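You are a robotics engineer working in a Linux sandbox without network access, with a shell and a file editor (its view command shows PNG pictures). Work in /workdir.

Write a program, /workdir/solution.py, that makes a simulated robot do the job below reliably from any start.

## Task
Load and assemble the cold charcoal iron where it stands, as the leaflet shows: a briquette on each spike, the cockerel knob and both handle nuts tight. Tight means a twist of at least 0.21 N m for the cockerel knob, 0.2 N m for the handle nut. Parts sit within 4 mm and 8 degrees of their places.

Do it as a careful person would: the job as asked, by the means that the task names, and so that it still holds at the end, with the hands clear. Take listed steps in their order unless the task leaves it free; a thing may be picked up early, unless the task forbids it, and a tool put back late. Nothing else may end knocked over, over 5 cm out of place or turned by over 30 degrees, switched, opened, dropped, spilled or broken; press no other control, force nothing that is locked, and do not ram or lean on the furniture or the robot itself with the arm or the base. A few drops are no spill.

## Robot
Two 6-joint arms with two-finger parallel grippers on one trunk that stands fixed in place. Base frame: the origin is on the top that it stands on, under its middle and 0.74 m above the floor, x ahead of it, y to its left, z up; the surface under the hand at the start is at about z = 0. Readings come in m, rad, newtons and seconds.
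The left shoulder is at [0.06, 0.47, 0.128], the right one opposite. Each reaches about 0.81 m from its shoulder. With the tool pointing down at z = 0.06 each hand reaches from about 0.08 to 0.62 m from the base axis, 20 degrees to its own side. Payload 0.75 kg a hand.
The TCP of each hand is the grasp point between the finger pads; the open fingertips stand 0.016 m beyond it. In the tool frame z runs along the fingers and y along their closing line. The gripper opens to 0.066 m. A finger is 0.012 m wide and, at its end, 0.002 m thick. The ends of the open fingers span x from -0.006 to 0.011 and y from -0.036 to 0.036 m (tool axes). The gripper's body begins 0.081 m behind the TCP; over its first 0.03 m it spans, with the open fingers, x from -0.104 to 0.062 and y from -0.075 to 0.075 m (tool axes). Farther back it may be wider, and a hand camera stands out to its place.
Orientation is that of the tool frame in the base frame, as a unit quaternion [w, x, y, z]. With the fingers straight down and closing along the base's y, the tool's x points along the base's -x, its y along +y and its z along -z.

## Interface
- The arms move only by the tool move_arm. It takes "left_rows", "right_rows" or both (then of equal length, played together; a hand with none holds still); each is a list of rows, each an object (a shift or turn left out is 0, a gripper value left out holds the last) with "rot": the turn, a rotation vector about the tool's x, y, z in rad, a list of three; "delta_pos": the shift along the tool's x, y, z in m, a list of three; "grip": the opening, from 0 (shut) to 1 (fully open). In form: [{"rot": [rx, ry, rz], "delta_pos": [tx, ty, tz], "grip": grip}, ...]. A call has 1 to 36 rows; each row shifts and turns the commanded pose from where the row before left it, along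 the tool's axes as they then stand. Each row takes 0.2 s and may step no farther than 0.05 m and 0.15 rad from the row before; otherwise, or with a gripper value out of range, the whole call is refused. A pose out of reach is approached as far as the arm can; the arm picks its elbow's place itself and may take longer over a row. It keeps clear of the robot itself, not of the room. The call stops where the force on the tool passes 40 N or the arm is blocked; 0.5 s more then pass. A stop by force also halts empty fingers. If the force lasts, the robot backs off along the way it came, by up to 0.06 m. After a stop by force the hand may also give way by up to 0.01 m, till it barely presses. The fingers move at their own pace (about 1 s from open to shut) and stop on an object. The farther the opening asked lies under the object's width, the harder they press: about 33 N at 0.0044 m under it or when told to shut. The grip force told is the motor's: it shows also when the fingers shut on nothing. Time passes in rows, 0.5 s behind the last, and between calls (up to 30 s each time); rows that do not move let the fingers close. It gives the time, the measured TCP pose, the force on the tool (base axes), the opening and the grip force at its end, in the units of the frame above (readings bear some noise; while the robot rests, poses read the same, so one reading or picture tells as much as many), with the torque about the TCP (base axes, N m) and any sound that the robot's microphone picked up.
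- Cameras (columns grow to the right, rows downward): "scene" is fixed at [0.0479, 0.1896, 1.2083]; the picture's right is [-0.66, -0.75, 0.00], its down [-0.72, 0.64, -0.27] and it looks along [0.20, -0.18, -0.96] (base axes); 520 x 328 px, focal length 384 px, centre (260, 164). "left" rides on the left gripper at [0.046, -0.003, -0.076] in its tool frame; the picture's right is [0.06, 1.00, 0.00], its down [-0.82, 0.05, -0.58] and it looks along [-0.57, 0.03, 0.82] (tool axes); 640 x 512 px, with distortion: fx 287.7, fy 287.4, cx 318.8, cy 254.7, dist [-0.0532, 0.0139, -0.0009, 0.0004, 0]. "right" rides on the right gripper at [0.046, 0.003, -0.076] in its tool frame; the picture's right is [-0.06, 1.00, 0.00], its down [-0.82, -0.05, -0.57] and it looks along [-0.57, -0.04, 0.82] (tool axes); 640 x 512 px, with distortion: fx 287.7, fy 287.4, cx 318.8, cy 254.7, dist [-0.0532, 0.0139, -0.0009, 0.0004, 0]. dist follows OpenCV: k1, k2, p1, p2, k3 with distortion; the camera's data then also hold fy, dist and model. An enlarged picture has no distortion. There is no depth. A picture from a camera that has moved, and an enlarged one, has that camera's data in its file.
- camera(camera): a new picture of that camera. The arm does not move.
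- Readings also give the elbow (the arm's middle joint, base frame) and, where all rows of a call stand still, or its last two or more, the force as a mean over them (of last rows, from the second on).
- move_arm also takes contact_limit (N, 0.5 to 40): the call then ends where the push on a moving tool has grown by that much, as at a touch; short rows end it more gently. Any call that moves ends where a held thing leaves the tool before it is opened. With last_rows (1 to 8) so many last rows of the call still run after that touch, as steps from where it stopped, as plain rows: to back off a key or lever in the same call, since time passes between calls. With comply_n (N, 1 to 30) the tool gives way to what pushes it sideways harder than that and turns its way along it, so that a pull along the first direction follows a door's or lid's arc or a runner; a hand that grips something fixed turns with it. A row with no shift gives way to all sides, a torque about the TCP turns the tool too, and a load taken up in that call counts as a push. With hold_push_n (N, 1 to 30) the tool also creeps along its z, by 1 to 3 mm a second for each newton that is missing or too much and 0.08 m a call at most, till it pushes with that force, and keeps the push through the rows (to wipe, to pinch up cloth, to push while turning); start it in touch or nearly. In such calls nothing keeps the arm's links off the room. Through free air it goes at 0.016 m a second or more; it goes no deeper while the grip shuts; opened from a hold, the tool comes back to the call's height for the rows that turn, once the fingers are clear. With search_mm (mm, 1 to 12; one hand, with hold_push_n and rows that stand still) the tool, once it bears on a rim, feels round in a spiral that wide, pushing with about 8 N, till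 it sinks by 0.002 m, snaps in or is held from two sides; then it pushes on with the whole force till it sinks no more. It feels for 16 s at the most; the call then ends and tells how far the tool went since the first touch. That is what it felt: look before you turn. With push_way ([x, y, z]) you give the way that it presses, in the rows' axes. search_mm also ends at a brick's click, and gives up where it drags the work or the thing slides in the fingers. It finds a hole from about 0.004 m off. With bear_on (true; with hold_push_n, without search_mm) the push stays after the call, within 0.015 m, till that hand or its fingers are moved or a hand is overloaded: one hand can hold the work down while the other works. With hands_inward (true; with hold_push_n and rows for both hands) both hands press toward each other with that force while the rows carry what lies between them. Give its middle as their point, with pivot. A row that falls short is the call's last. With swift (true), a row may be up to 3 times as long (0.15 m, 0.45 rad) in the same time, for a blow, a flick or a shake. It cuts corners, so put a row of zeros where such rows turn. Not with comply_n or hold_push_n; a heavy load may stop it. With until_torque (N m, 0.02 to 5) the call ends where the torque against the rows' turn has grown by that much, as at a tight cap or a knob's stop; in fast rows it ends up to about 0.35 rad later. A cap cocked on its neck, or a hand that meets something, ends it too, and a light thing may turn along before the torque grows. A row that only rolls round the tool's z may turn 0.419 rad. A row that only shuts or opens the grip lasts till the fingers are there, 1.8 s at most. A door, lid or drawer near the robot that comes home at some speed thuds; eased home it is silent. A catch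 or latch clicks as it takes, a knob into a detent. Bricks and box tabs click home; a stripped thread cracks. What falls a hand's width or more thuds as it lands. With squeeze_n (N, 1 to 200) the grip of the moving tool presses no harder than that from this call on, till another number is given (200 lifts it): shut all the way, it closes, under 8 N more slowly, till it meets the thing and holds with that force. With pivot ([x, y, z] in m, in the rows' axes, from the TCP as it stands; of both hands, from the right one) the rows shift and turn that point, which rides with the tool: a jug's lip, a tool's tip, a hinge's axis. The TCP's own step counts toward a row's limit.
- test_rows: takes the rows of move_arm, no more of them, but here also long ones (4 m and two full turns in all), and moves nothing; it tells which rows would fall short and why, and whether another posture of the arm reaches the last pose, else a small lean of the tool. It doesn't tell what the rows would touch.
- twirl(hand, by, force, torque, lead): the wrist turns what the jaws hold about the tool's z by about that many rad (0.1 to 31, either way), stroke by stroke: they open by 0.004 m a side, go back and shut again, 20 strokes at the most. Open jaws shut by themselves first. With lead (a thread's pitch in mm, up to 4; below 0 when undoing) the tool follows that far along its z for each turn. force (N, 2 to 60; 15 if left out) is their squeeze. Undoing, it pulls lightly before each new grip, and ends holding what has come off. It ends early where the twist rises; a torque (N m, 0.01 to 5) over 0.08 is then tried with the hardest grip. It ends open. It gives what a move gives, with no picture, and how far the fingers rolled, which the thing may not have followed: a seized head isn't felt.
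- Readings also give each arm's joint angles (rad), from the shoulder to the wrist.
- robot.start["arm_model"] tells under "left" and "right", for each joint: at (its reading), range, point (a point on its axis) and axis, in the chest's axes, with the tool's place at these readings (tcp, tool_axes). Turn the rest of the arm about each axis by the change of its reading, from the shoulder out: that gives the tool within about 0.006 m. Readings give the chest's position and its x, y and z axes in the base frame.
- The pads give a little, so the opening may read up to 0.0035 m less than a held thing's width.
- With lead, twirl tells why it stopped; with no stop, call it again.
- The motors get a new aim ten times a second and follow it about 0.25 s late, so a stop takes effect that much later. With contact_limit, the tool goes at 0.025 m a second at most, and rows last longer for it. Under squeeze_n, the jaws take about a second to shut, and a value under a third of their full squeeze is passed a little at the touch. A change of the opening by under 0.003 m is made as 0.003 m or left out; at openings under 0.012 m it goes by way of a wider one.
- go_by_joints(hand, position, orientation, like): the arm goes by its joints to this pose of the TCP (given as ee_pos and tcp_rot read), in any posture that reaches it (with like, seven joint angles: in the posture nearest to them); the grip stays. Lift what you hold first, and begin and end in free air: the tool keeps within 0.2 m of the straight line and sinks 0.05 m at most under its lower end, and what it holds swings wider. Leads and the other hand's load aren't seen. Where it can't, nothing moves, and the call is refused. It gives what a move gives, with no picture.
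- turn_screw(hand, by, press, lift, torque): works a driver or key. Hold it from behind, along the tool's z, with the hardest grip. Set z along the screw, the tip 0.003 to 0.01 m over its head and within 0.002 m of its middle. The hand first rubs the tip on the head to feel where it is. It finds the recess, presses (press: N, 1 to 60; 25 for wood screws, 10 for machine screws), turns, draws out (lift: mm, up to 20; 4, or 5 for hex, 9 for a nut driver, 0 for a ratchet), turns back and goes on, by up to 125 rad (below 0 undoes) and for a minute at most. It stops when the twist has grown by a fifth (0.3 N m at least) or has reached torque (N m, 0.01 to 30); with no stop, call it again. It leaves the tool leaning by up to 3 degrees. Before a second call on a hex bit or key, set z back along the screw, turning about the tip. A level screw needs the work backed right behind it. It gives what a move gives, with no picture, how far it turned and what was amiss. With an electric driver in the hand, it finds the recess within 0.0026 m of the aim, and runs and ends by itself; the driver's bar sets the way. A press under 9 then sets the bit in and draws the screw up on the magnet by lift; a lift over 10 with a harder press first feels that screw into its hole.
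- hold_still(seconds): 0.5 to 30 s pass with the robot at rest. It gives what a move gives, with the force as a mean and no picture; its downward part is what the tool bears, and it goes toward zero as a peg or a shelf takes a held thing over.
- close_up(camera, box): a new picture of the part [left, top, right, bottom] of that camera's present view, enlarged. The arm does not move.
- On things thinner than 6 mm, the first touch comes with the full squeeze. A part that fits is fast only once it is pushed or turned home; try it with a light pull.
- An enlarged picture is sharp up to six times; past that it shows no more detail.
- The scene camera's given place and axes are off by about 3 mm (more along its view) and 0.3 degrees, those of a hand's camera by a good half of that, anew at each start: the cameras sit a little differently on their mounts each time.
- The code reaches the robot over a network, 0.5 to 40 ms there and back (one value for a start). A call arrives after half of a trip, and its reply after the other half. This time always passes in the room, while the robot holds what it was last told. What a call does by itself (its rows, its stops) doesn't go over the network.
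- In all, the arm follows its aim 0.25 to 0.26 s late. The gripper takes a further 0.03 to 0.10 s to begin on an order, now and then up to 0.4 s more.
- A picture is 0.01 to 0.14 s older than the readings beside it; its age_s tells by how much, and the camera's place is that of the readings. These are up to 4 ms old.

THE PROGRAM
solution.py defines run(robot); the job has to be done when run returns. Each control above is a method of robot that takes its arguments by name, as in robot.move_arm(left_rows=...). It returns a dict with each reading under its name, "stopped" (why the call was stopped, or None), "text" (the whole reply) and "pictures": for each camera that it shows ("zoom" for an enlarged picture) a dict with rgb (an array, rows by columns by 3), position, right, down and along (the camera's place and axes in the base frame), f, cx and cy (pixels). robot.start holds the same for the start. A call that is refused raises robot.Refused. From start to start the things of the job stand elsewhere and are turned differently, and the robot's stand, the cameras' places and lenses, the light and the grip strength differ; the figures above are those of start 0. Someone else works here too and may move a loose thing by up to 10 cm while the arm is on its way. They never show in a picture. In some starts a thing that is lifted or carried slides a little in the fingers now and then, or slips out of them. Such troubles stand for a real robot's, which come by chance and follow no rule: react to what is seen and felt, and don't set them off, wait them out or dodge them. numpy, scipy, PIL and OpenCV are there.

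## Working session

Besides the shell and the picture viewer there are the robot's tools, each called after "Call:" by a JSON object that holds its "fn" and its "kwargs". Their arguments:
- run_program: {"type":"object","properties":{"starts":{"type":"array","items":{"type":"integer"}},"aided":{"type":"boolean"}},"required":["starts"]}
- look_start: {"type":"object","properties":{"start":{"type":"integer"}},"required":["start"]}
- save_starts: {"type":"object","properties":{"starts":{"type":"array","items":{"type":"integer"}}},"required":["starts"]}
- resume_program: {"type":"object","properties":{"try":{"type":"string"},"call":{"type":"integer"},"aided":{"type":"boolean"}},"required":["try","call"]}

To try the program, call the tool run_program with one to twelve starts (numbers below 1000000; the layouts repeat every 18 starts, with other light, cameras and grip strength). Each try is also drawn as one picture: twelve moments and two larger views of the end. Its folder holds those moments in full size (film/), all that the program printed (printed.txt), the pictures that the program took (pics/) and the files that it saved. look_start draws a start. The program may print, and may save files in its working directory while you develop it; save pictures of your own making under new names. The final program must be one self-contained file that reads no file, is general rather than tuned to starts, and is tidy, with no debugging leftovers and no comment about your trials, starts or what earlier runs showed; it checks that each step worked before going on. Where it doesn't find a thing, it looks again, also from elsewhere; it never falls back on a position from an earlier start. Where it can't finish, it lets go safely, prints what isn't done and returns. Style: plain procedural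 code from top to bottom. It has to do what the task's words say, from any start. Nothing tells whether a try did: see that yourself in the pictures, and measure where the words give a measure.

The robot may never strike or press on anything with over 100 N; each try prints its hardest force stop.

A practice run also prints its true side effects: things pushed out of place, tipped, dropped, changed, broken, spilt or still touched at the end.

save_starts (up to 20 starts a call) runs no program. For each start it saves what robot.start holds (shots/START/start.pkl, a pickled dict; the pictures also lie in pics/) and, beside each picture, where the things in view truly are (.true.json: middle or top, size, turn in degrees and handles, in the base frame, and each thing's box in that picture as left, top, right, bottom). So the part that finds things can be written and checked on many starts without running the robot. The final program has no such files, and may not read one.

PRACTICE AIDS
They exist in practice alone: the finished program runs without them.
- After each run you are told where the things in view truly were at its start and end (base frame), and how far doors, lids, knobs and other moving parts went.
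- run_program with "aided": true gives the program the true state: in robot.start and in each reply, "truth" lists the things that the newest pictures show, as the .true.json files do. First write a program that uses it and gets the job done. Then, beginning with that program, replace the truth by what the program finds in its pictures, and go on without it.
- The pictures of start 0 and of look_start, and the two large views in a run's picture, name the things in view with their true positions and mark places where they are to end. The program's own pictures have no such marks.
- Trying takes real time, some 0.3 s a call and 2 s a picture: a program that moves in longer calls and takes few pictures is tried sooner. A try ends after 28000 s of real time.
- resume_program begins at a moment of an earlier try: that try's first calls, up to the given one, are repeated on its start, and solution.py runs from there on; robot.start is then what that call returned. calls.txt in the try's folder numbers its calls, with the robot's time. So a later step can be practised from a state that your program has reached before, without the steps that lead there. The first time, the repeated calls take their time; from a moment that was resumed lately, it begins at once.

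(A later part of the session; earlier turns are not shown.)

```bash
cd /workdir && cat src/30_arm.py src/40_vision.py
```

```text
# ---------------------------------------------------------------- the arms

SIDE = {"right": 1, "left": -1}
UPPER_ARM, UPPER_ARM_LEAN, FOREARM, WRIST_TO_TCP = 0.30585, 0.19595, 0.3, 0.2
JOINT_LOW = np.array([-1.5, -1.6, 0.5, -2.6, 0.3, -2.95])
JOINT_HIGH = np.array([1.9, 1.17, 2.9, 2.6, 2.14, 2.95])
FULL_OPENING = 0.066


def shoulder(hand):
    return np.array([0.06, -0.47 * SIDE[hand], 0.128])


def forward(hand, joints):
    """The tool's pose at these joint angles, for an arm without errors."""
    side = SIDE[hand]
    heading, lean, pitch = turn(EZ * side * joints[0]), joints[1] + UPPER_ARM_LEAN, joints[1] + joints[2]
    wrist = heading @ [UPPER_ARM * np.sin(lean) + FOREARM * np.sin(pitch), 0,
                       UPPER_ARM * np.cos(lean) + FOREARM * np.cos(pitch)]
    axes = heading @ turn(EY * pitch) @ turn(EZ * side * joints[3]) @ turn(EY * joints[4]) @ turn(EZ * side * joints[5])
    return pose(shoulder(hand) + wrist + WRIST_TO_TCP * axes[:, 2], axes)


def backward(hand, tool):
    """The joint angles for a tool pose (elbow up), for an arm without errors."""
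    side = SIDE[hand]
    wrist = tool[:3, 3] - WRIST_TO_TCP * tool[:3, 2] - shoulder(hand)
    heading, reach = np.arctan2(wrist[1], wrist[0]), norm(wrist)
    bend = np.arccos(np.clip((reach ** 2 - UPPER_ARM ** 2 - FOREARM ** 2) / (2 * UPPER_ARM * FOREARM), -1, 1))
    lean = np.arccos(wrist[2] / reach) - np.arctan2(FOREARM * np.sin(bend), UPPER_ARM + FOREARM * np.cos(bend))
    rest = (turn(EZ * heading) @ turn(EY * (lean + bend))).T @ tool[:3, :3]
    return np.array([side * heading, lean - UPPER_ARM_LEAN, bend + UPPER_ARM_LEAN,
                     side * np.arctan2(rest[1, 2], rest[0, 2]), np.arccos(np.clip(rest[2, 2], -1, 1)),
                     side * np.arctan2(rest[2, 1], -rest[2, 0])])


def true_tool(hand, joints, errors=None):
    """Where the tool truly is at these joint readings. The errors are joint offsets, then those
    of the arm's seat, then those of the camera's mount."""
    errors = S.arm[hand].errors if errors is None else errors
    return nudged(pose(shoulder(hand)), errors[6:12]) @ pose(-shoulder(hand)) @ forward(hand, joints + errors[:6])


def joints_for(hand, tool):
    """The joint readings at which the tool truly has this pose."""
    errors = S.arm[hand].errors
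    return backward(hand, pose(shoulder(hand)) @ inverse(nudged(pose(shoulder(hand)), errors[6:12])) @ tool) - errors[:6]


def in_range(joints):
    return bool(np.all(joints > JOINT_LOW) and np.all(joints < JOINT_HIGH))


def tool_now(hand):
    return true_tool(hand, S.arm[hand].joints)


def slack(joints):
    """How far the aim of each joint lies from where it rests: the middle (sag) and the half
    width (friction) of that band."""
    elbow_load = 3.67 * np.sin(joints[1] + joints[2]) + 0.7 * np.sin(joints[1] + joints[2] + joints[4])
    load = 5.8 * np.sin(joints[1] + UPPER_ARM_LEAN) + elbow_load
    return (np.array([0, -4.8 * (load - 3.1), -2.5 * elbow_load, 0, 0, 0]) * MM,
            np.array([2.1, 3.5 + 1.5 * abs(load), 6.3, 2.3, 2.8, 2.3]) * MM)


def read_pose(reply, hand):
    return pose(reply[hand + "_ee_pos"], Rotation.from_quat(np.roll(reply[hand + "_tcp_rot"], -1)).as_matrix())


def take_reading(hand, reply, aim=None, touching=False):
    """Note a reply. Without an aim the robot has chosen its own, near where the tool is."""
    arm = S.arm[hand]
    arm.joints, arm.width = backward(hand, read_pose(reply, hand)), reply[hand + "_width"]
    sag, friction = slack(arm.joints)
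    lead = np.zeros(6) if aim is None else aim - arm.joints - sag
    arm.lead = lead if touching else np.clip(lead, -friction, friction)
    return reply


def follow(hand, path, touching=False, grip=None, rest=0, **options):
    """Drive through a list of joint readings, one row each, with every joint's aim led by its
    friction so that the joints themselves keep to the path."""
    arm = S.arm[hand]
    joints, lead, rows = arm.joints, arm.lead, []
    last = forward(hand, joints + slack(joints)[0] + lead)
    for target in path:
        sag, friction = slack(target)
        lead = np.clip(lead + 4 * (target - joints), -friction, friction)
        joints, aim = target, target + sag + lead
        step = inverse(last) @ forward(hand, aim)
        pieces = int(max(norm(step[:3, 3]) / 0.049, norm(turn_of(step)) / 0.149)) + 1
        rows += [{"delta_pos": (turn(-turn_of(step) * piece / pieces) @ step[:3, 3] / pieces).tolist(),
                  "rot": (turn_of(step) / pieces).tolist()} for piece in range(pieces)]
        last = last @ step
    if grip is not None:
        rows[0]["grip"] = float(np.clip(grip / FULL_OPENING, 0, 1))
    rows += [{}] * rest
    for first in range(0, len(rows), 36):
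        reply = S.robot.move_arm(**{hand + "_rows": rows[first:first + 36]}, **options)
        if reply["stopped"]:
            return take_reading(hand, reply)
    return take_reading(hand, reply, aim, touching)


def line(hand, start, end, step):
    """The joint readings along a straight line between two true poses, without the first."""
    change = change_to(start, end)
    count = int(max(norm(change[:3]) / step, norm(change[3:]) / (3 * step))) + 1
    return [joints_for(hand, nudged(start, change * (index + 1) / count)) for index in range(count)]


def sweep(hand, start, end):
    """The joint readings of an even joint move, without the first."""
    change = np.abs(end - start)
    count = int(max(change @ [0.55, 0.55, 0.4, 0.2, 0.2, 0] / 0.05, change[5] / 0.135, change[3:5].max() / 0.1)) + 1
    return [start + (end - start) * (index + 1) / count for index in range(count)]


def move_straight(hand, target, step=0.012, **options):
    return follow(hand, line(hand, tool_now(hand), target, step), **options)


def settle(hand, target, point=(0, 0, 0), tolerance=0.4 * MM, rise=1.5 * MM, tries=8):
    """Bring a point of the tool to where the target pose has it. The heavy joints move in jerks,
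    so the last millimetres sideways are left to the waist and the wrist. Gives the miss."""
    arm, point = S.arm[hand], np.array(point, float)
    for attempt in range(tries + 1):
        tool = tool_now(hand)
        miss, twist = carry(target, point) - carry(tool, point), change_to(tool, target)[3:]
        coarse = abs(miss[2]) > rise or norm(miss[:2]) > 2.5 * MM or norm(twist) > 1.2 * DEG
        if attempt == tries or not coarse and norm(miss[:2]) < tolerance:
            return miss
        if coarse:
            goal = joints_for(hand, target)
        else:
            light = np.eye(6)[[0, 3, 4, 5]]
            moved = [true_tool(hand, arm.joints + 1e-4 * axis) for axis in light]
            effect = np.array([np.r_[(carry(one, point) - carry(tool, point))[:2], 0.02 * change_to(tool, one)[3:]]
                               for one in moved]).T / 1e-4
            goal = arm.joints + np.linalg.lstsq(effect, np.r_[miss[:2], 0, 0, 0.02 * twist[2]], rcond=None)[0] @ light
        follow(hand, [goal])


def set_grip(hand, width, **options):
    arm = S.arm[hand]
    aim = arm.joints + slack(arm.joints)[0] + arm.lead
    reply = S.robot.move_arm(**{hand + "_rows": [{"grip": float(np.clip(width / FULL_OPENING, 0, 1))}]}, **options)
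    return take_reading(hand, reply, aim, touching=True)




# ---------------------------------------------------------------- pictures

HUES = np.array([[0, 1, 0], [3, -3, 0], [0, 2, -2]], np.float32)  # brightness and two hues from log colours


def camera_pose(data):
    axes = np.array([data["right"], data["down"], data["along"]]).T
    return pose(data["position"], Rotation.from_matrix(axes).as_matrix())


def make_picture(hand, data):
    arm = S.arm[hand]
    return Record(hand=hand, image=data["rgb"], f=data["f"], centre=np.array([data["cx"], data["cy"]]), width=arm.width,
                  joints=backward(hand, camera_pose(data) @ inverse(arm.mount)))


def look(hand, points=None, margin=8 * MM):
    """A picture of the hand's camera, enlarged around these points as far as it shows them."""
    lens = S.arm[hand].lens
    size = np.array(lens["rgb"].shape[1::-1], float)
    middle, share = size / 2, 1.0
    if points is not None:
        local = carry(inverse(camera_on(hand, tool_now(hand))), np.atleast_2d(points))
        rays = np.clip(local[:, :2] / np.maximum(local[:, 2:], 0.01), -1.3, 1.3)
        spots = [lens["cx"], lens["cy"]] + lens["f"] * rays * (1 + 0.7 * lens["dist"][0] * norm(rays)[:, None] ** 2)
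        border = lens["f"] * margin / max(local[:, 2].mean(), 0.05)
        low, high = np.clip(spots.min(0) - border, 0, size), np.clip(spots.max(0) + border, 0, size)
        share = np.clip(((high - low) / size).max(), 1 / 6, 1)
        middle = np.clip((low + high) / 2, share * size / 2, size - share * size / 2)
    box = np.r_[middle - share * size / 2, middle + share * size / 2].round().astype(int).tolist()
    return make_picture(hand, S.robot.close_up(camera=hand, box=box)["pictures"]["zoom"])


def camera_on(hand, tool, errors=None):
    errors = S.arm[hand].errors if errors is None else errors
    return tool @ nudged(S.arm[hand].mount, errors[12:])


def camera_of(picture, errors=None):
    return camera_on(picture.hand, true_tool(picture.hand, picture.joints, errors), errors)


def pixels(picture, camera, points):
    local = carry(inverse(camera), points)
    return picture.centre - 0.5 + picture.f * local[..., :2] / np.maximum(local[..., 2:], 0.01)


def in_picture(picture, spots, border=2):
    return np.all((spots > border) & (spots < np.array(picture.image.shape[1::-1]) - 1 - border), axis=-1)


def ray_to_level(picture, camera, spot, height):
    ray = camera[:3, :3] @ np.r_[(np.asarray(spot) + 0.5 - picture.centre) / picture.f, 1]
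    return camera[:3, 3] + ray * (height - camera[2, 3]) / min(ray[2], -0.05)


def hidden(points, eye, things, margin):
    """Which points these things, grown by the margin, hide from the eye."""
    result = np.zeros(len(points), bool)
    for other in things:
        back = inverse(other.frame)
        local, origin = carry(back, points), carry(back, eye)
        rays = unit(local - origin)
        for piece in other.shape.pieces:
            towards = piece.middle - origin
            near = ~result & (towards @ towards - (rays @ towards) ** 2 < (piece.radius + 2 * abs(margin)) ** 2)
            if near.any():
                here = local[near] @ piece.planes[:, :3].T + piece.planes[:, 3] - margin
                drop = here - (piece.planes[:, :3] @ origin + piece.planes[:, 3] - margin) + 1e-12
                share = here / drop
                result[near] = np.where(drop > 0, share, 0).max(1).clip(0) < np.where(drop < 0, share, 1).min(1).clip(None, 1)
    return result


def shown_edges(shape, frame, eye):
    """The edge samples that face the eye: their points, the ways across them (outwards, on an
    outline), their lengths and kinds, and whether they lie on an outline."""
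    edges = shape.edges
    sight = unit(carry(inverse(frame), eye) - edges[:, :3])
    one, other = (edges[:, 6:9] * sight).sum(1), (edges[:, 9:12] * sight).sum(1)
    outer = one * other < 0
    shown = outer | (edges[:, 13] != SMOOTH) & (np.minimum(one, other) > 0.1)
    edges, outer = edges[shown], outer[shown]
    across = np.cross(edges[:, 3:6], sight[shown])
    across[outer & ((across * (edges[:, 6:9] + edges[:, 9:12])).sum(1) < 0)] *= -1
    return carry(frame, edges[:, :3]), unit(across) @ frame[:3, :3].T, edges[:, 12] * norm(across), edges[:, 13], outer


def visible_edges(shape, frame, picture, camera, others):
    """Those of them that this picture shows."""
    points, across, lengths, kinds, _ = shown_edges(shape, frame, camera[:3, 3])
    keep = in_picture(picture, pixels(picture, camera, points))
    for things, margin in ((own_fingers(picture, camera), 1.2), ([thing(shape, frame)], -0.15), (others, 0.3)):
        keep[keep] = ~hidden(points[keep], camera[:3, 3], things, margin * MM)
    return points[keep], across[keep], lengths[keep], kinds[keep]


def measure_edges(picture, camera, points, across, kinds, reach):
    """Scan the picture across each edge sample. Gives the offsets (m) and strengths of its steps."""
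    pixel = np.median(carry(inverse(camera), points)[:, 2]) / picture.f
    step = max(reach / 10, 0.4 * pixel)
    offsets = np.arange(-12, 13) * step
    spots = pixels(picture, camera, points[:, None] + offsets[:, None] * across[:, None]).astype(np.float32)
    blur = max(0.8, 0.7 * step / pixel, 0.1 * MM / pixel)
    scan = cv2.remap(cv2.GaussianBlur(picture.image.astype(np.float32), (0, 0), blur), spots[..., 0], spots[..., 1],
                     cv2.INTER_LINEAR, borderMode=cv2.BORDER_REPLICATE)
    rise = (scan[:, 2:] - scan[:, :-2]) / (scan.mean(1, keepdims=True) + 10) @ HUES.T
    slope = norm(rise) * 1.5 * blur * pixel / step * ((kinds != DARK_INSIDE)[:, None] | (rise[..., 0] > 0))
    before, here, after = slope[:, :-2], slope[:, 1:-1], slope[:, 2:]
    bend = np.minimum(before - 2 * here + after, -1e-9)
    strength = (here > before) * (here >= after) * here ** 2 / (here ** 2 + 0.15 ** 2)
    return offsets[2:-2] + step * np.clip(0.5 * (before - after) / bend, -0.5, 0.5), strength, pixel


def fit(shape, frame, views, doubt, others=(), reach=3 * MM):
    """Move a shape until its edges lie on those in the views, each a (picture, camera pose) pair.
    doubt is the covariance of the given pose. The result holds the pose, what the pictures alone
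    tell about it (weight and pull, the normal equations), and the share of its edges that were found."""
    start, stiffness = frame, np.linalg.inv(doubt)
    result = Record(shape=shape, frame=frame, weight=np.zeros((6, 6)), pull=np.zeros(6), support=0.0, length=0.0)
    for reach in (reach, reach, 0.6 * reach, max(0.3 * reach, 0.8 * MM), 0.8 * MM):
        scans = []
        for picture, camera in views:
            points, across, lengths, kinds = visible_edges(shape, frame, picture, camera, others)
            if len(points) >= 5:
                offsets, strength, pixel = measure_edges(picture, camera, points, across, kinds, reach)
                scans.append((points, across, lengths, offsets, strength, np.full(len(points), pixel)))
        if not scans:
            return result
        points, across, lengths, offsets, strength, pixel = map(np.concatenate, zip(*scans))
        slopes = np.c_[across, np.cross(points - frame[:3, 3], across)]
        worth = lengths / (8 * MM + 0.15 * shape.radius) / ((0.1 * MM) ** 2 + (0.25 * pixel) ** 2 + (0.1 * reach) ** 2)
        change, drift = np.zeros(6), change_to(start, frame)
        for narrowing in (0.6, 0.45, 0.35, 0.3):
            width = np.maximum(narrowing * reach, 0.8 * pixel)[:, None]
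            match = strength * np.exp(-0.5 * ((offsets - (slopes @ change)[:, None]) / width) ** 2)
            found = match.sum(1) + 1e-9
            trust = worth * found / (found + 0.3)
            weight, pull = (slopes.T * trust) @ slopes, (slopes.T * trust) @ ((match * offsets).sum(1) / found)
            change = np.linalg.solve(weight + stiffness, pull - stiffness @ drift)
        frame = nudged(frame, change)
        result = Record(shape=shape, frame=frame, weight=weight, pull=pull - weight @ change,
                        support=np.minimum(2 * found, 1) @ lengths / lengths.sum(), length=lengths.sum())
    return result
```

```bash
cd /workdir && cat src/42_search.py src/45_calib.py src/50_moves.py src/60_survey.py
```

```text
# ---------------------------------------------------------------- finding things

def tones(image):
    """Brightness and yellowness of each pixel; shade shifts only the first."""
    red, green, blue = np.log(image.astype(np.float32) + 8).transpose(2, 0, 1)
    return np.dstack([green, green - blue - 1.35 * (red - green)])


def colour_maps(hand, image):
    """How much each pixel looks like each kind of part, against the usual tones of the table."""
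    bright, yellow = (tones(cv2.GaussianBlur(image, (0, 0), 0.7)) - S.arm[hand].ground).transpose(2, 0, 1)
    return {"brass": np.clip((yellow - 0.05) / 0.15, 0, 1), "black": np.clip((-bright - 0.45) / 0.3, 0, 1),
            "wood": np.clip((-yellow - 0.08) / 0.12, 0, 1) * np.clip((-bright - 0.2) / 0.3, 0, 1)}


def edge_maps(image):
    """For each of twelve directions, how clearly an edge crosses it at or beside each pixel."""
    layers = cv2.GaussianBlur(np.log(image.astype(np.float32) + 10) @ HUES.T, (0, 0), 0.7)
    right, down = cv2.Sobel(layers, -1, 1, 0) / 4, cv2.Sobel(layers, -1, 0, 1) / 4
    power = (right ** 2 + down ** 2).sum(2)
    direction = np.arctan2(2 * (right * down).sum(2), (right ** 2 - down ** 2).sum(2))
    maps = [power / (power + 0.15 ** 2) * np.clip(np.cos(direction - k * np.pi / 6), 0, 1) ** 2 for k in range(12)]
    return [cv2.GaussianBlur(cv2.dilate(one.astype(np.float32), np.ones((3, 3))), (0, 0), 0.7) for one in maps]


def shrunk(picture, f):
    scale = min(f / picture.f, 1)
    return Record(**{**vars(picture), "f": picture.f * scale, "centre": picture.centre * scale,
                     "image": cv2.resize(picture.image, None, fx=scale, fy=scale, interpolation=cv2.INTER_AREA)})


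def cover(picture, camera, things):
    """The pixels that these things cover."""
    mask = np.zeros(picture.image.shape[:2], np.uint8)
    for item in things:
        for piece in item.shape.pieces:
            corners = carry(item.frame, piece.corners)
            if carry(inverse(camera), corners)[:, 2].max() > 0.02:
                outline = cv2.convexHull((pixels(picture, camera, corners).clip(-1e4, 1e4) * 16).astype(np.int32))
                cv2.fillConvexPoly(mask, outline, 1, shift=4)
    return mask


def own_fingers(picture, camera):
    return fingers(camera @ inverse(camera_on(picture.hand, np.eye(4))), picture.width)


def search(guesses, picture, camera, radius, others=(), detail=1 * MM):
    """Slide each guess level by up to the radius, to where edges and colours suit it best.
    Gives the guesses at those places with their scores, the best first."""
    distance = carry(inverse(camera), guesses[0].frame[:3, 3])[2]
    small = shrunk(picture, distance / detail)
    span = int(radius * small.f / distance) + 1
    unseen = cv2.dilate(cover(small, camera, own_fingers(small, camera) + list(others)), np.ones((3, 3))) > 0
    colours = colour_maps(picture.hand, small.image)
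    layers = np.array(edge_maps(small.image) + list(colours.values()))
    layers[:, unseen] = 0.4
    layers = np.pad(layers, ((0, 0), (2 * span, 2 * span), (2 * span, 2 * span)), constant_values=0.4)
    windows = np.lib.stride_tricks.sliding_window_view(layers, (2 * span + 1, 2 * span + 1), (1, 2))

    def mean_at(layer, spots):
        spots = spots.round().astype(int) + span
        inside = np.all((spots >= 0) & (spots < windows.shape[2:0:-1]), axis=1)
        chosen = windows[np.broadcast_to(layer, len(spots))[inside], spots[inside, 1], spots[inside, 0]]
        return (chosen.sum(0) + 0.4 * (~inside).sum()) / len(spots)

    results = []
    for guess in guesses:
        points, across, lengths, kinds, outer = shown_edges(guess.shape, guess.frame, camera[:3, 3])
        picks = np.searchsorted(np.cumsum(lengths), (np.arange(70) + 0.5) / 70 * lengths.sum())
        picks = picks[~hidden(points[picks], camera[:3, 3], [guess], -0.15 * MM)]
        points, across, outer = points[picks], across[picks], outer[picks]
        spots = pixels(small, camera, points)
        beside = unit(pixels(small, camera, points + 0.1 * MM * across) - spots)
        score = mean_at((np.arctan2(beside[:, 1], beside[:, 0]) * 12 / np.pi).round().astype(int) % 12, spots)
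        if guess.shape.colour:
            layer = 12 + list(colours).index(guess.shape.colour)
            inner = mean_at(layer, (spots - 2 * beside)[outer])
            score = 0.6 * score + 0.2 * inner + 0.2 * (inner - mean_at(layer, (spots + 2.5 * beside)[outer]))
        row, column = np.unravel_index(score.argmax(), score.shape)
        place = guess.frame[:3, 3]
        spot = pixels(small, camera, place) + [column - span, row - span]
        results.append(Record(shape=guess.shape, frame=pose(ray_to_level(small, camera, spot, place[2]), guess.frame[:3, :3]),
                              score=score[row, column]))
    return sorted(results, key=lambda result: -result.score)


# ---------------------------------------------------------------- calibration

ERROR_SIZES = np.r_[0.01, 0.012, 0.015, 0.04, 0.04, 0.04, [3 * MM] * 3, [0.3 * DEG] * 3, [2 * MM] * 3, [0.25 * DEG] * 3]


def seen_from(camera, frame, shift, rotation):
    """What a doubt about the camera's pose (mm, degrees) means for a pose that it sees."""
    lever = np.eye(6)
    lever[:3, 3:] = np.cross(frame[:3, 3] - camera[:3, 3], np.eye(3))
    return lever @ spread(shift, rotation) @ lever.T


def make_landmark(shape, frame, doubt):
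    """A thing at rest whose pose is worked out together with the errors of the arms."""
    S.landmarks.append(Record(shape=shape, frame=frame, first=frame, stiffness=np.linalg.inv(doubt)))
    return S.landmarks[-1]


def add_sighting(landmark, picture, camera, seen):
    blur = np.linalg.inv(np.eye(6) + seen.weight @ seen_from(camera, seen.frame, 0.15, 0.07))
    weight, pull = blur @ seen.weight, blur @ seen.pull
    S.sightings.append(Record(landmark=landmark, picture=Record(hand=picture.hand, joints=picture.joints),
                              camera=camera, frame=seen.frame, weight=weight,
                              offset=np.linalg.solve(weight + np.linalg.inv(spread(20, 10)), pull)))


def sighting_miss(sighting, errors, frame):
    moved = sighting.camera @ inverse(camera_of(sighting.picture, errors)) @ frame
    return change_to(sighting.frame, moved) - sighting.offset


def calibrate(rounds=2):
    """Fit the errors of both arms and the poses of the landmarks to all sightings."""
    for _ in range(rounds):
        errors = np.concatenate([S.arm[hand].errors for hand in HANDS])
        weight = linalg.block_diag(np.diag(np.tile(ERROR_SIZES, 2) ** -2), *[mark.stiffness for mark in S.landmarks])
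        pull = -weight @ np.concatenate([errors] + [change_to(mark.first, mark.frame) for mark in S.landmarks])
        for sighting in S.sightings:
            hand, frame = sighting.picture.hand, sighting.landmark.frame
            mark = [other is sighting.landmark for other in S.landmarks].index(True)
            columns = np.r_[18 * HANDS.index(hand) + np.arange(18), 36 + 6 * mark + np.arange(6)]
            miss = sighting_miss(sighting, S.arm[hand].errors, frame)
            if norm(miss[:3]) > 1 * MM or not hasattr(sighting, "slopes"):
                sighting.slopes = np.array([sighting_miss(sighting, S.arm[hand].errors + step[:18], nudged(frame, step[18:]))
                                            - miss for step in 1e-5 * np.eye(24)]).T / 1e-5
            doubt = sighting.slopes @ S.doubt[np.ix_(columns, columns)] @ sighting.slopes.T if columns[-1] < len(S.doubt) \
                else spread(10, 5)
            sighting.surprise = miss @ np.linalg.solve(np.eye(6) + sighting.weight @ doubt, sighting.weight) @ miss
            trusted = sighting.slopes.T @ sighting.weight / (1 + sighting.surprise / 40)
            weight[np.ix_(columns, columns)] += trusted @ sighting.slopes
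            pull[columns] -= trusted @ miss
        S.doubt = np.linalg.inv(weight)
        change = S.doubt @ pull
        for index, hand in enumerate(HANDS):
            S.arm[hand].errors = S.arm[hand].errors + change[18 * index:18 * index + 18]
        for mark, step in zip(S.landmarks, change[36:].reshape(-1, 6)):
            mark.frame = nudged(mark.frame, step)


# ---------------------------------------------------------------- moving about

def hand_things(tool, width, load=None):
    """The gripper at this pose, with what it holds (whose frame is given in the tool's)."""
    return fingers(tool, width) + [thing(PALM, tool)] + ([thing(load.shape, tool @ load.frame)] if load else [])


def obstacles(*left_out):
    return [item for item in S.fixtures + S.parts if item.frame is not None and not any(item is one for one in left_out)]


def raised(hand, joints, height):
    """The joint readings with the tool brought up to a height, and drawn in as far as that needs."""
    tool = true_tool(hand, joints)
    inwards = unit((shoulder(hand) - tool[:3, 3]) * [1, 1, 0])
    for pull in np.arange(0, 0.2, 0.01):
        higher = joints_for(hand, shifted(tool, max(height - tool[2, 3], 0) * EZ + pull * inwards))
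        if higher[2] > JOINT_LOW[2] + 0.1 or height <= tool[2, 3]:
            break
    return np.clip(higher, JOINT_LOW, JOINT_HIGH)


def travel(hand, target, width=None):
    """Go to a pose in free air, by the lowest way that stays well clear of everything."""
    arm, goal, others = S.arm[hand], joints_for(hand, target), obstacles()
    if not in_range(goal):
        raise Trouble("a pose is out of reach")

    def room(joints):
        return gap(hand_things(true_tool(hand, joints), max(arm.width, width or 0), arm.load), others, 25 * MM)

    far = norm(target[:2, 3] - tool_now(hand)[:2, 3]) > 0.08
    wanted, best = min(room(arm.joints), room(goal)) - 2 * MM, None
    for height in (0, 0.1, 0.13, 0.17, 0.21, 0.25, 0.3)[2 * far:]:
        stops = [arm.joints, raised(hand, arm.joints, height), raised(hand, goal, height), goal]
        path = [joints for start, end in zip(stops, stops[1:]) if norm(end - start) > 1e-6
                for joints in sweep(hand, start, end)] or [goal]
        least = min(room(joints) for joints in path + [(one + other) / 2 for one, other in zip(path, path[1:])])
        if best is None or least > best[0]:
            best = least, path
        if least >= wanted:
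            break
    if best[0] < min(wanted, 4 * MM):
        raise Trouble("no free way for the arm")
    reply = follow(hand, best[1], grip=width, rest=1)
    if reply["stopped"]:
        raise Trouble("the arm was stopped on its way")


def use(hand):
    """Give the middle of the table to this hand."""
    for other in HANDS:
        if other != hand and S.busy[other]:
            park(other)
    S.busy[hand] = True


def park(hand):
    travel(hand, tool_pose((0.3, -0.42 * SIDE[hand], 0.3)))
    S.busy[hand] = False


def viewpoint(point, yaw, pitch, roll, distance):
    """A tool pose whose camera sees the point past the fingers, from this distance."""
    tool = tool_pose((0, 0, 0), yaw, pitch, roll)
    return shifted(tool, point - carry(tool, np.array([0.046, 0, -0.076]) + distance * unit(np.array([-0.22, 0, 1]))))


def is_free(hand, tool, width=FULL_OPENING, room=25 * MM):
    return in_range(joints_for(hand, tool)) and gap(hand_things(tool, width), obstacles(), room) >= room


# ---------------------------------------------------------------- getting to know the arms and the table

OVERVIEWS = {"right": [((0.32, -0.1, 0.26), 0), ((0.41, -0.09, 0.25), -8), ((0.42, -0.28, 0.25), 0),
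                       ((0.29, -0.28, 0.25), 0), ((0.25, -0.26, 0.25), 22)],
             "left": [((0.32, 0.07, 0.26), 0), ((0.41, 0.12, 0.25), -8), ((0.33, 0.22, 0.25), 0), ((0.26, 0.2, 0.25), 15)]}


def begin(robot):
    S.robot, S.arm, S.busy = robot, {}, {hand: True for hand in HANDS}
    S.landmarks, S.sightings, S.doubt = [], [], np.zeros((0, 0))
    S.fixtures, S.parts = [thing(TRUNK, pose())], []
    for hand in HANDS:
        lens = robot.start["pictures"][hand]
        S.arm[hand] = Record(errors=np.zeros(18), lens=lens, load=None, ground=None,
                             mount=inverse(read_pose(robot.start, hand)) @ camera_pose(lens))
        take_reading(hand, robot.start)


def overview(hand, place, pitch):
    """A wide picture from high above. The first one also tells the table's usual tones."""
    use(hand)
    travel(hand, tool_pose(place, pitch=pitch * DEG), FULL_OPENING)
    picture = look(hand)
    if S.arm[hand].ground is None:
        camera = camera_of(picture)
        shown = tones(picture.image)[cover(picture, camera, own_fingers(picture, camera)) == 0]
        S.arm[hand].ground = np.median(shown[shown[:, 0] > np.median(shown[:, 0]) - 0.4], axis=0)
    return picture


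def rough_sighting(picture, frame, yaws, radius):
    """Find the body with a camera whose pose may still be some degrees off."""
    camera = camera_of(picture)
    guesses = [thing(BODY, frame @ spin(EZ, yaw * DEG)) for yaw in yaws]
    fits = []
    for seen in search(guesses, picture, camera, radius, detail=3 * MM)[:6]:
        doubt = seen_from(camera, seen.frame, 5, 3) + spread((10, 10, 1), (0.1, 0.1, 4))
        for reach in (12 * MM, 4 * MM):
            seen = fit(BODY, seen.frame, [(picture, camera)], doubt, reach=reach)
        fits.append(seen)
    best = max(fits, key=lambda seen: seen.support ** 3 * seen.length)
    return best if best.support > 0.85 and best.length > 0.3 else None


def sight(landmark, picture, shift=1.0, rotation=0.5, others=()):
    """Fit a landmark in a picture and add that to the calibration. Gives the fit, if it is good."""
    camera = camera_of(picture)
    seen = fit(landmark.shape, landmark.frame, [(picture, camera)], seen_from(camera, landmark.frame, shift, rotation), others)
    if seen.support < 0.8 or seen.length < 0.08:
        return None
    add_sighting(landmark, picture, camera, seen)
    return seen


def calibration_views(hand, count):
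    """Poses that look at the body and differ as much as possible in their joint angles."""
    middle = carry(S.body.frame, np.array([15, 0, 60]) * MM)
    tools = [viewpoint(middle, yaw * DEG, pitch * DEG, roll * DEG, distance) for yaw in range(-180, 180, 30)
             for pitch in (-35, -15, 0, 20) for roll in (-25, 0, 25) for distance in (0.2, 0.25)]
    tools = [tool for tool in tools if tool[2, 3] > 0.15 and tool[0, 3] < 0.42 and in_range(joints_for(hand, tool))]
    joints = np.array([joints_for(hand, tool) for tool in tools]) * [2, 1.5, 1, 1.5, 1.5, 0.6]
    apart, chosen = norm(joints - np.median(joints, axis=0)), []
    while len(chosen) < count and apart.max() > 0:
        index = apart.argmax()
        if is_free(hand, tools[index], room=35 * MM):
            chosen.append(index)
            apart = np.minimum(apart, norm(joints - joints[index]))
        apart[index] = 0
    return [tools[index] for index in sorted(chosen, key=lambda index: joints[index, 5])]


def calibrate_arm(hand):
    """Find the iron's body, then work out this arm's errors from how it looks from many sides."""
    for place, pitch in OVERVIEWS[hand]:
        picture = overview(hand, place, pitch)
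        if S.landmarks:
            seen = rough_sighting(picture, S.body.frame, range(-8, 9, 4), 0.05)
        else:
            below = ray_to_level(picture, camera_of(picture), picture.centre * [1, 0.5], BOARD_HEIGHT * MM)
            seen = rough_sighting(picture, pose(below), range(0, 360, 5), 0.16)
        if seen:
            break
    else:
        raise Trouble("the iron's body was not found")
    if not S.landmarks:
        level = pose(np.r_[seen.frame[:2, 3], BOARD_HEIGHT * MM], turn(EZ * np.arctan2(seen.frame[1, 0], seen.frame[0, 0])))
        S.body = make_landmark(BODY, level, spread((50, 50, 0.2), (0.05, 0.05, 10)))
        S.fixtures.append(S.body)
    pictures, earlier = [picture], list(S.sightings)
    add_sighting(S.body, picture, camera_of(picture), seen)
    calibrate()
    for tool in calibration_views(hand, 7):
        travel(hand, tool)
        pictures.append(look(hand, carry(S.body.frame, BODY.corners), 15 * MM))
        seen = rough_sighting(pictures[-1], S.body.frame, (-3, 0, 3), 0.025)
        if seen:
            add_sighting(S.body, pictures[-1], camera_of(pictures[-1]), seen)
            calibrate()
    S.sightings = earlier
    if sum(sight(S.body, picture) is not None for picture in pictures) < 5:
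        raise Trouble("the " + hand + " arm could not be calibrated")
    calibrate()
```

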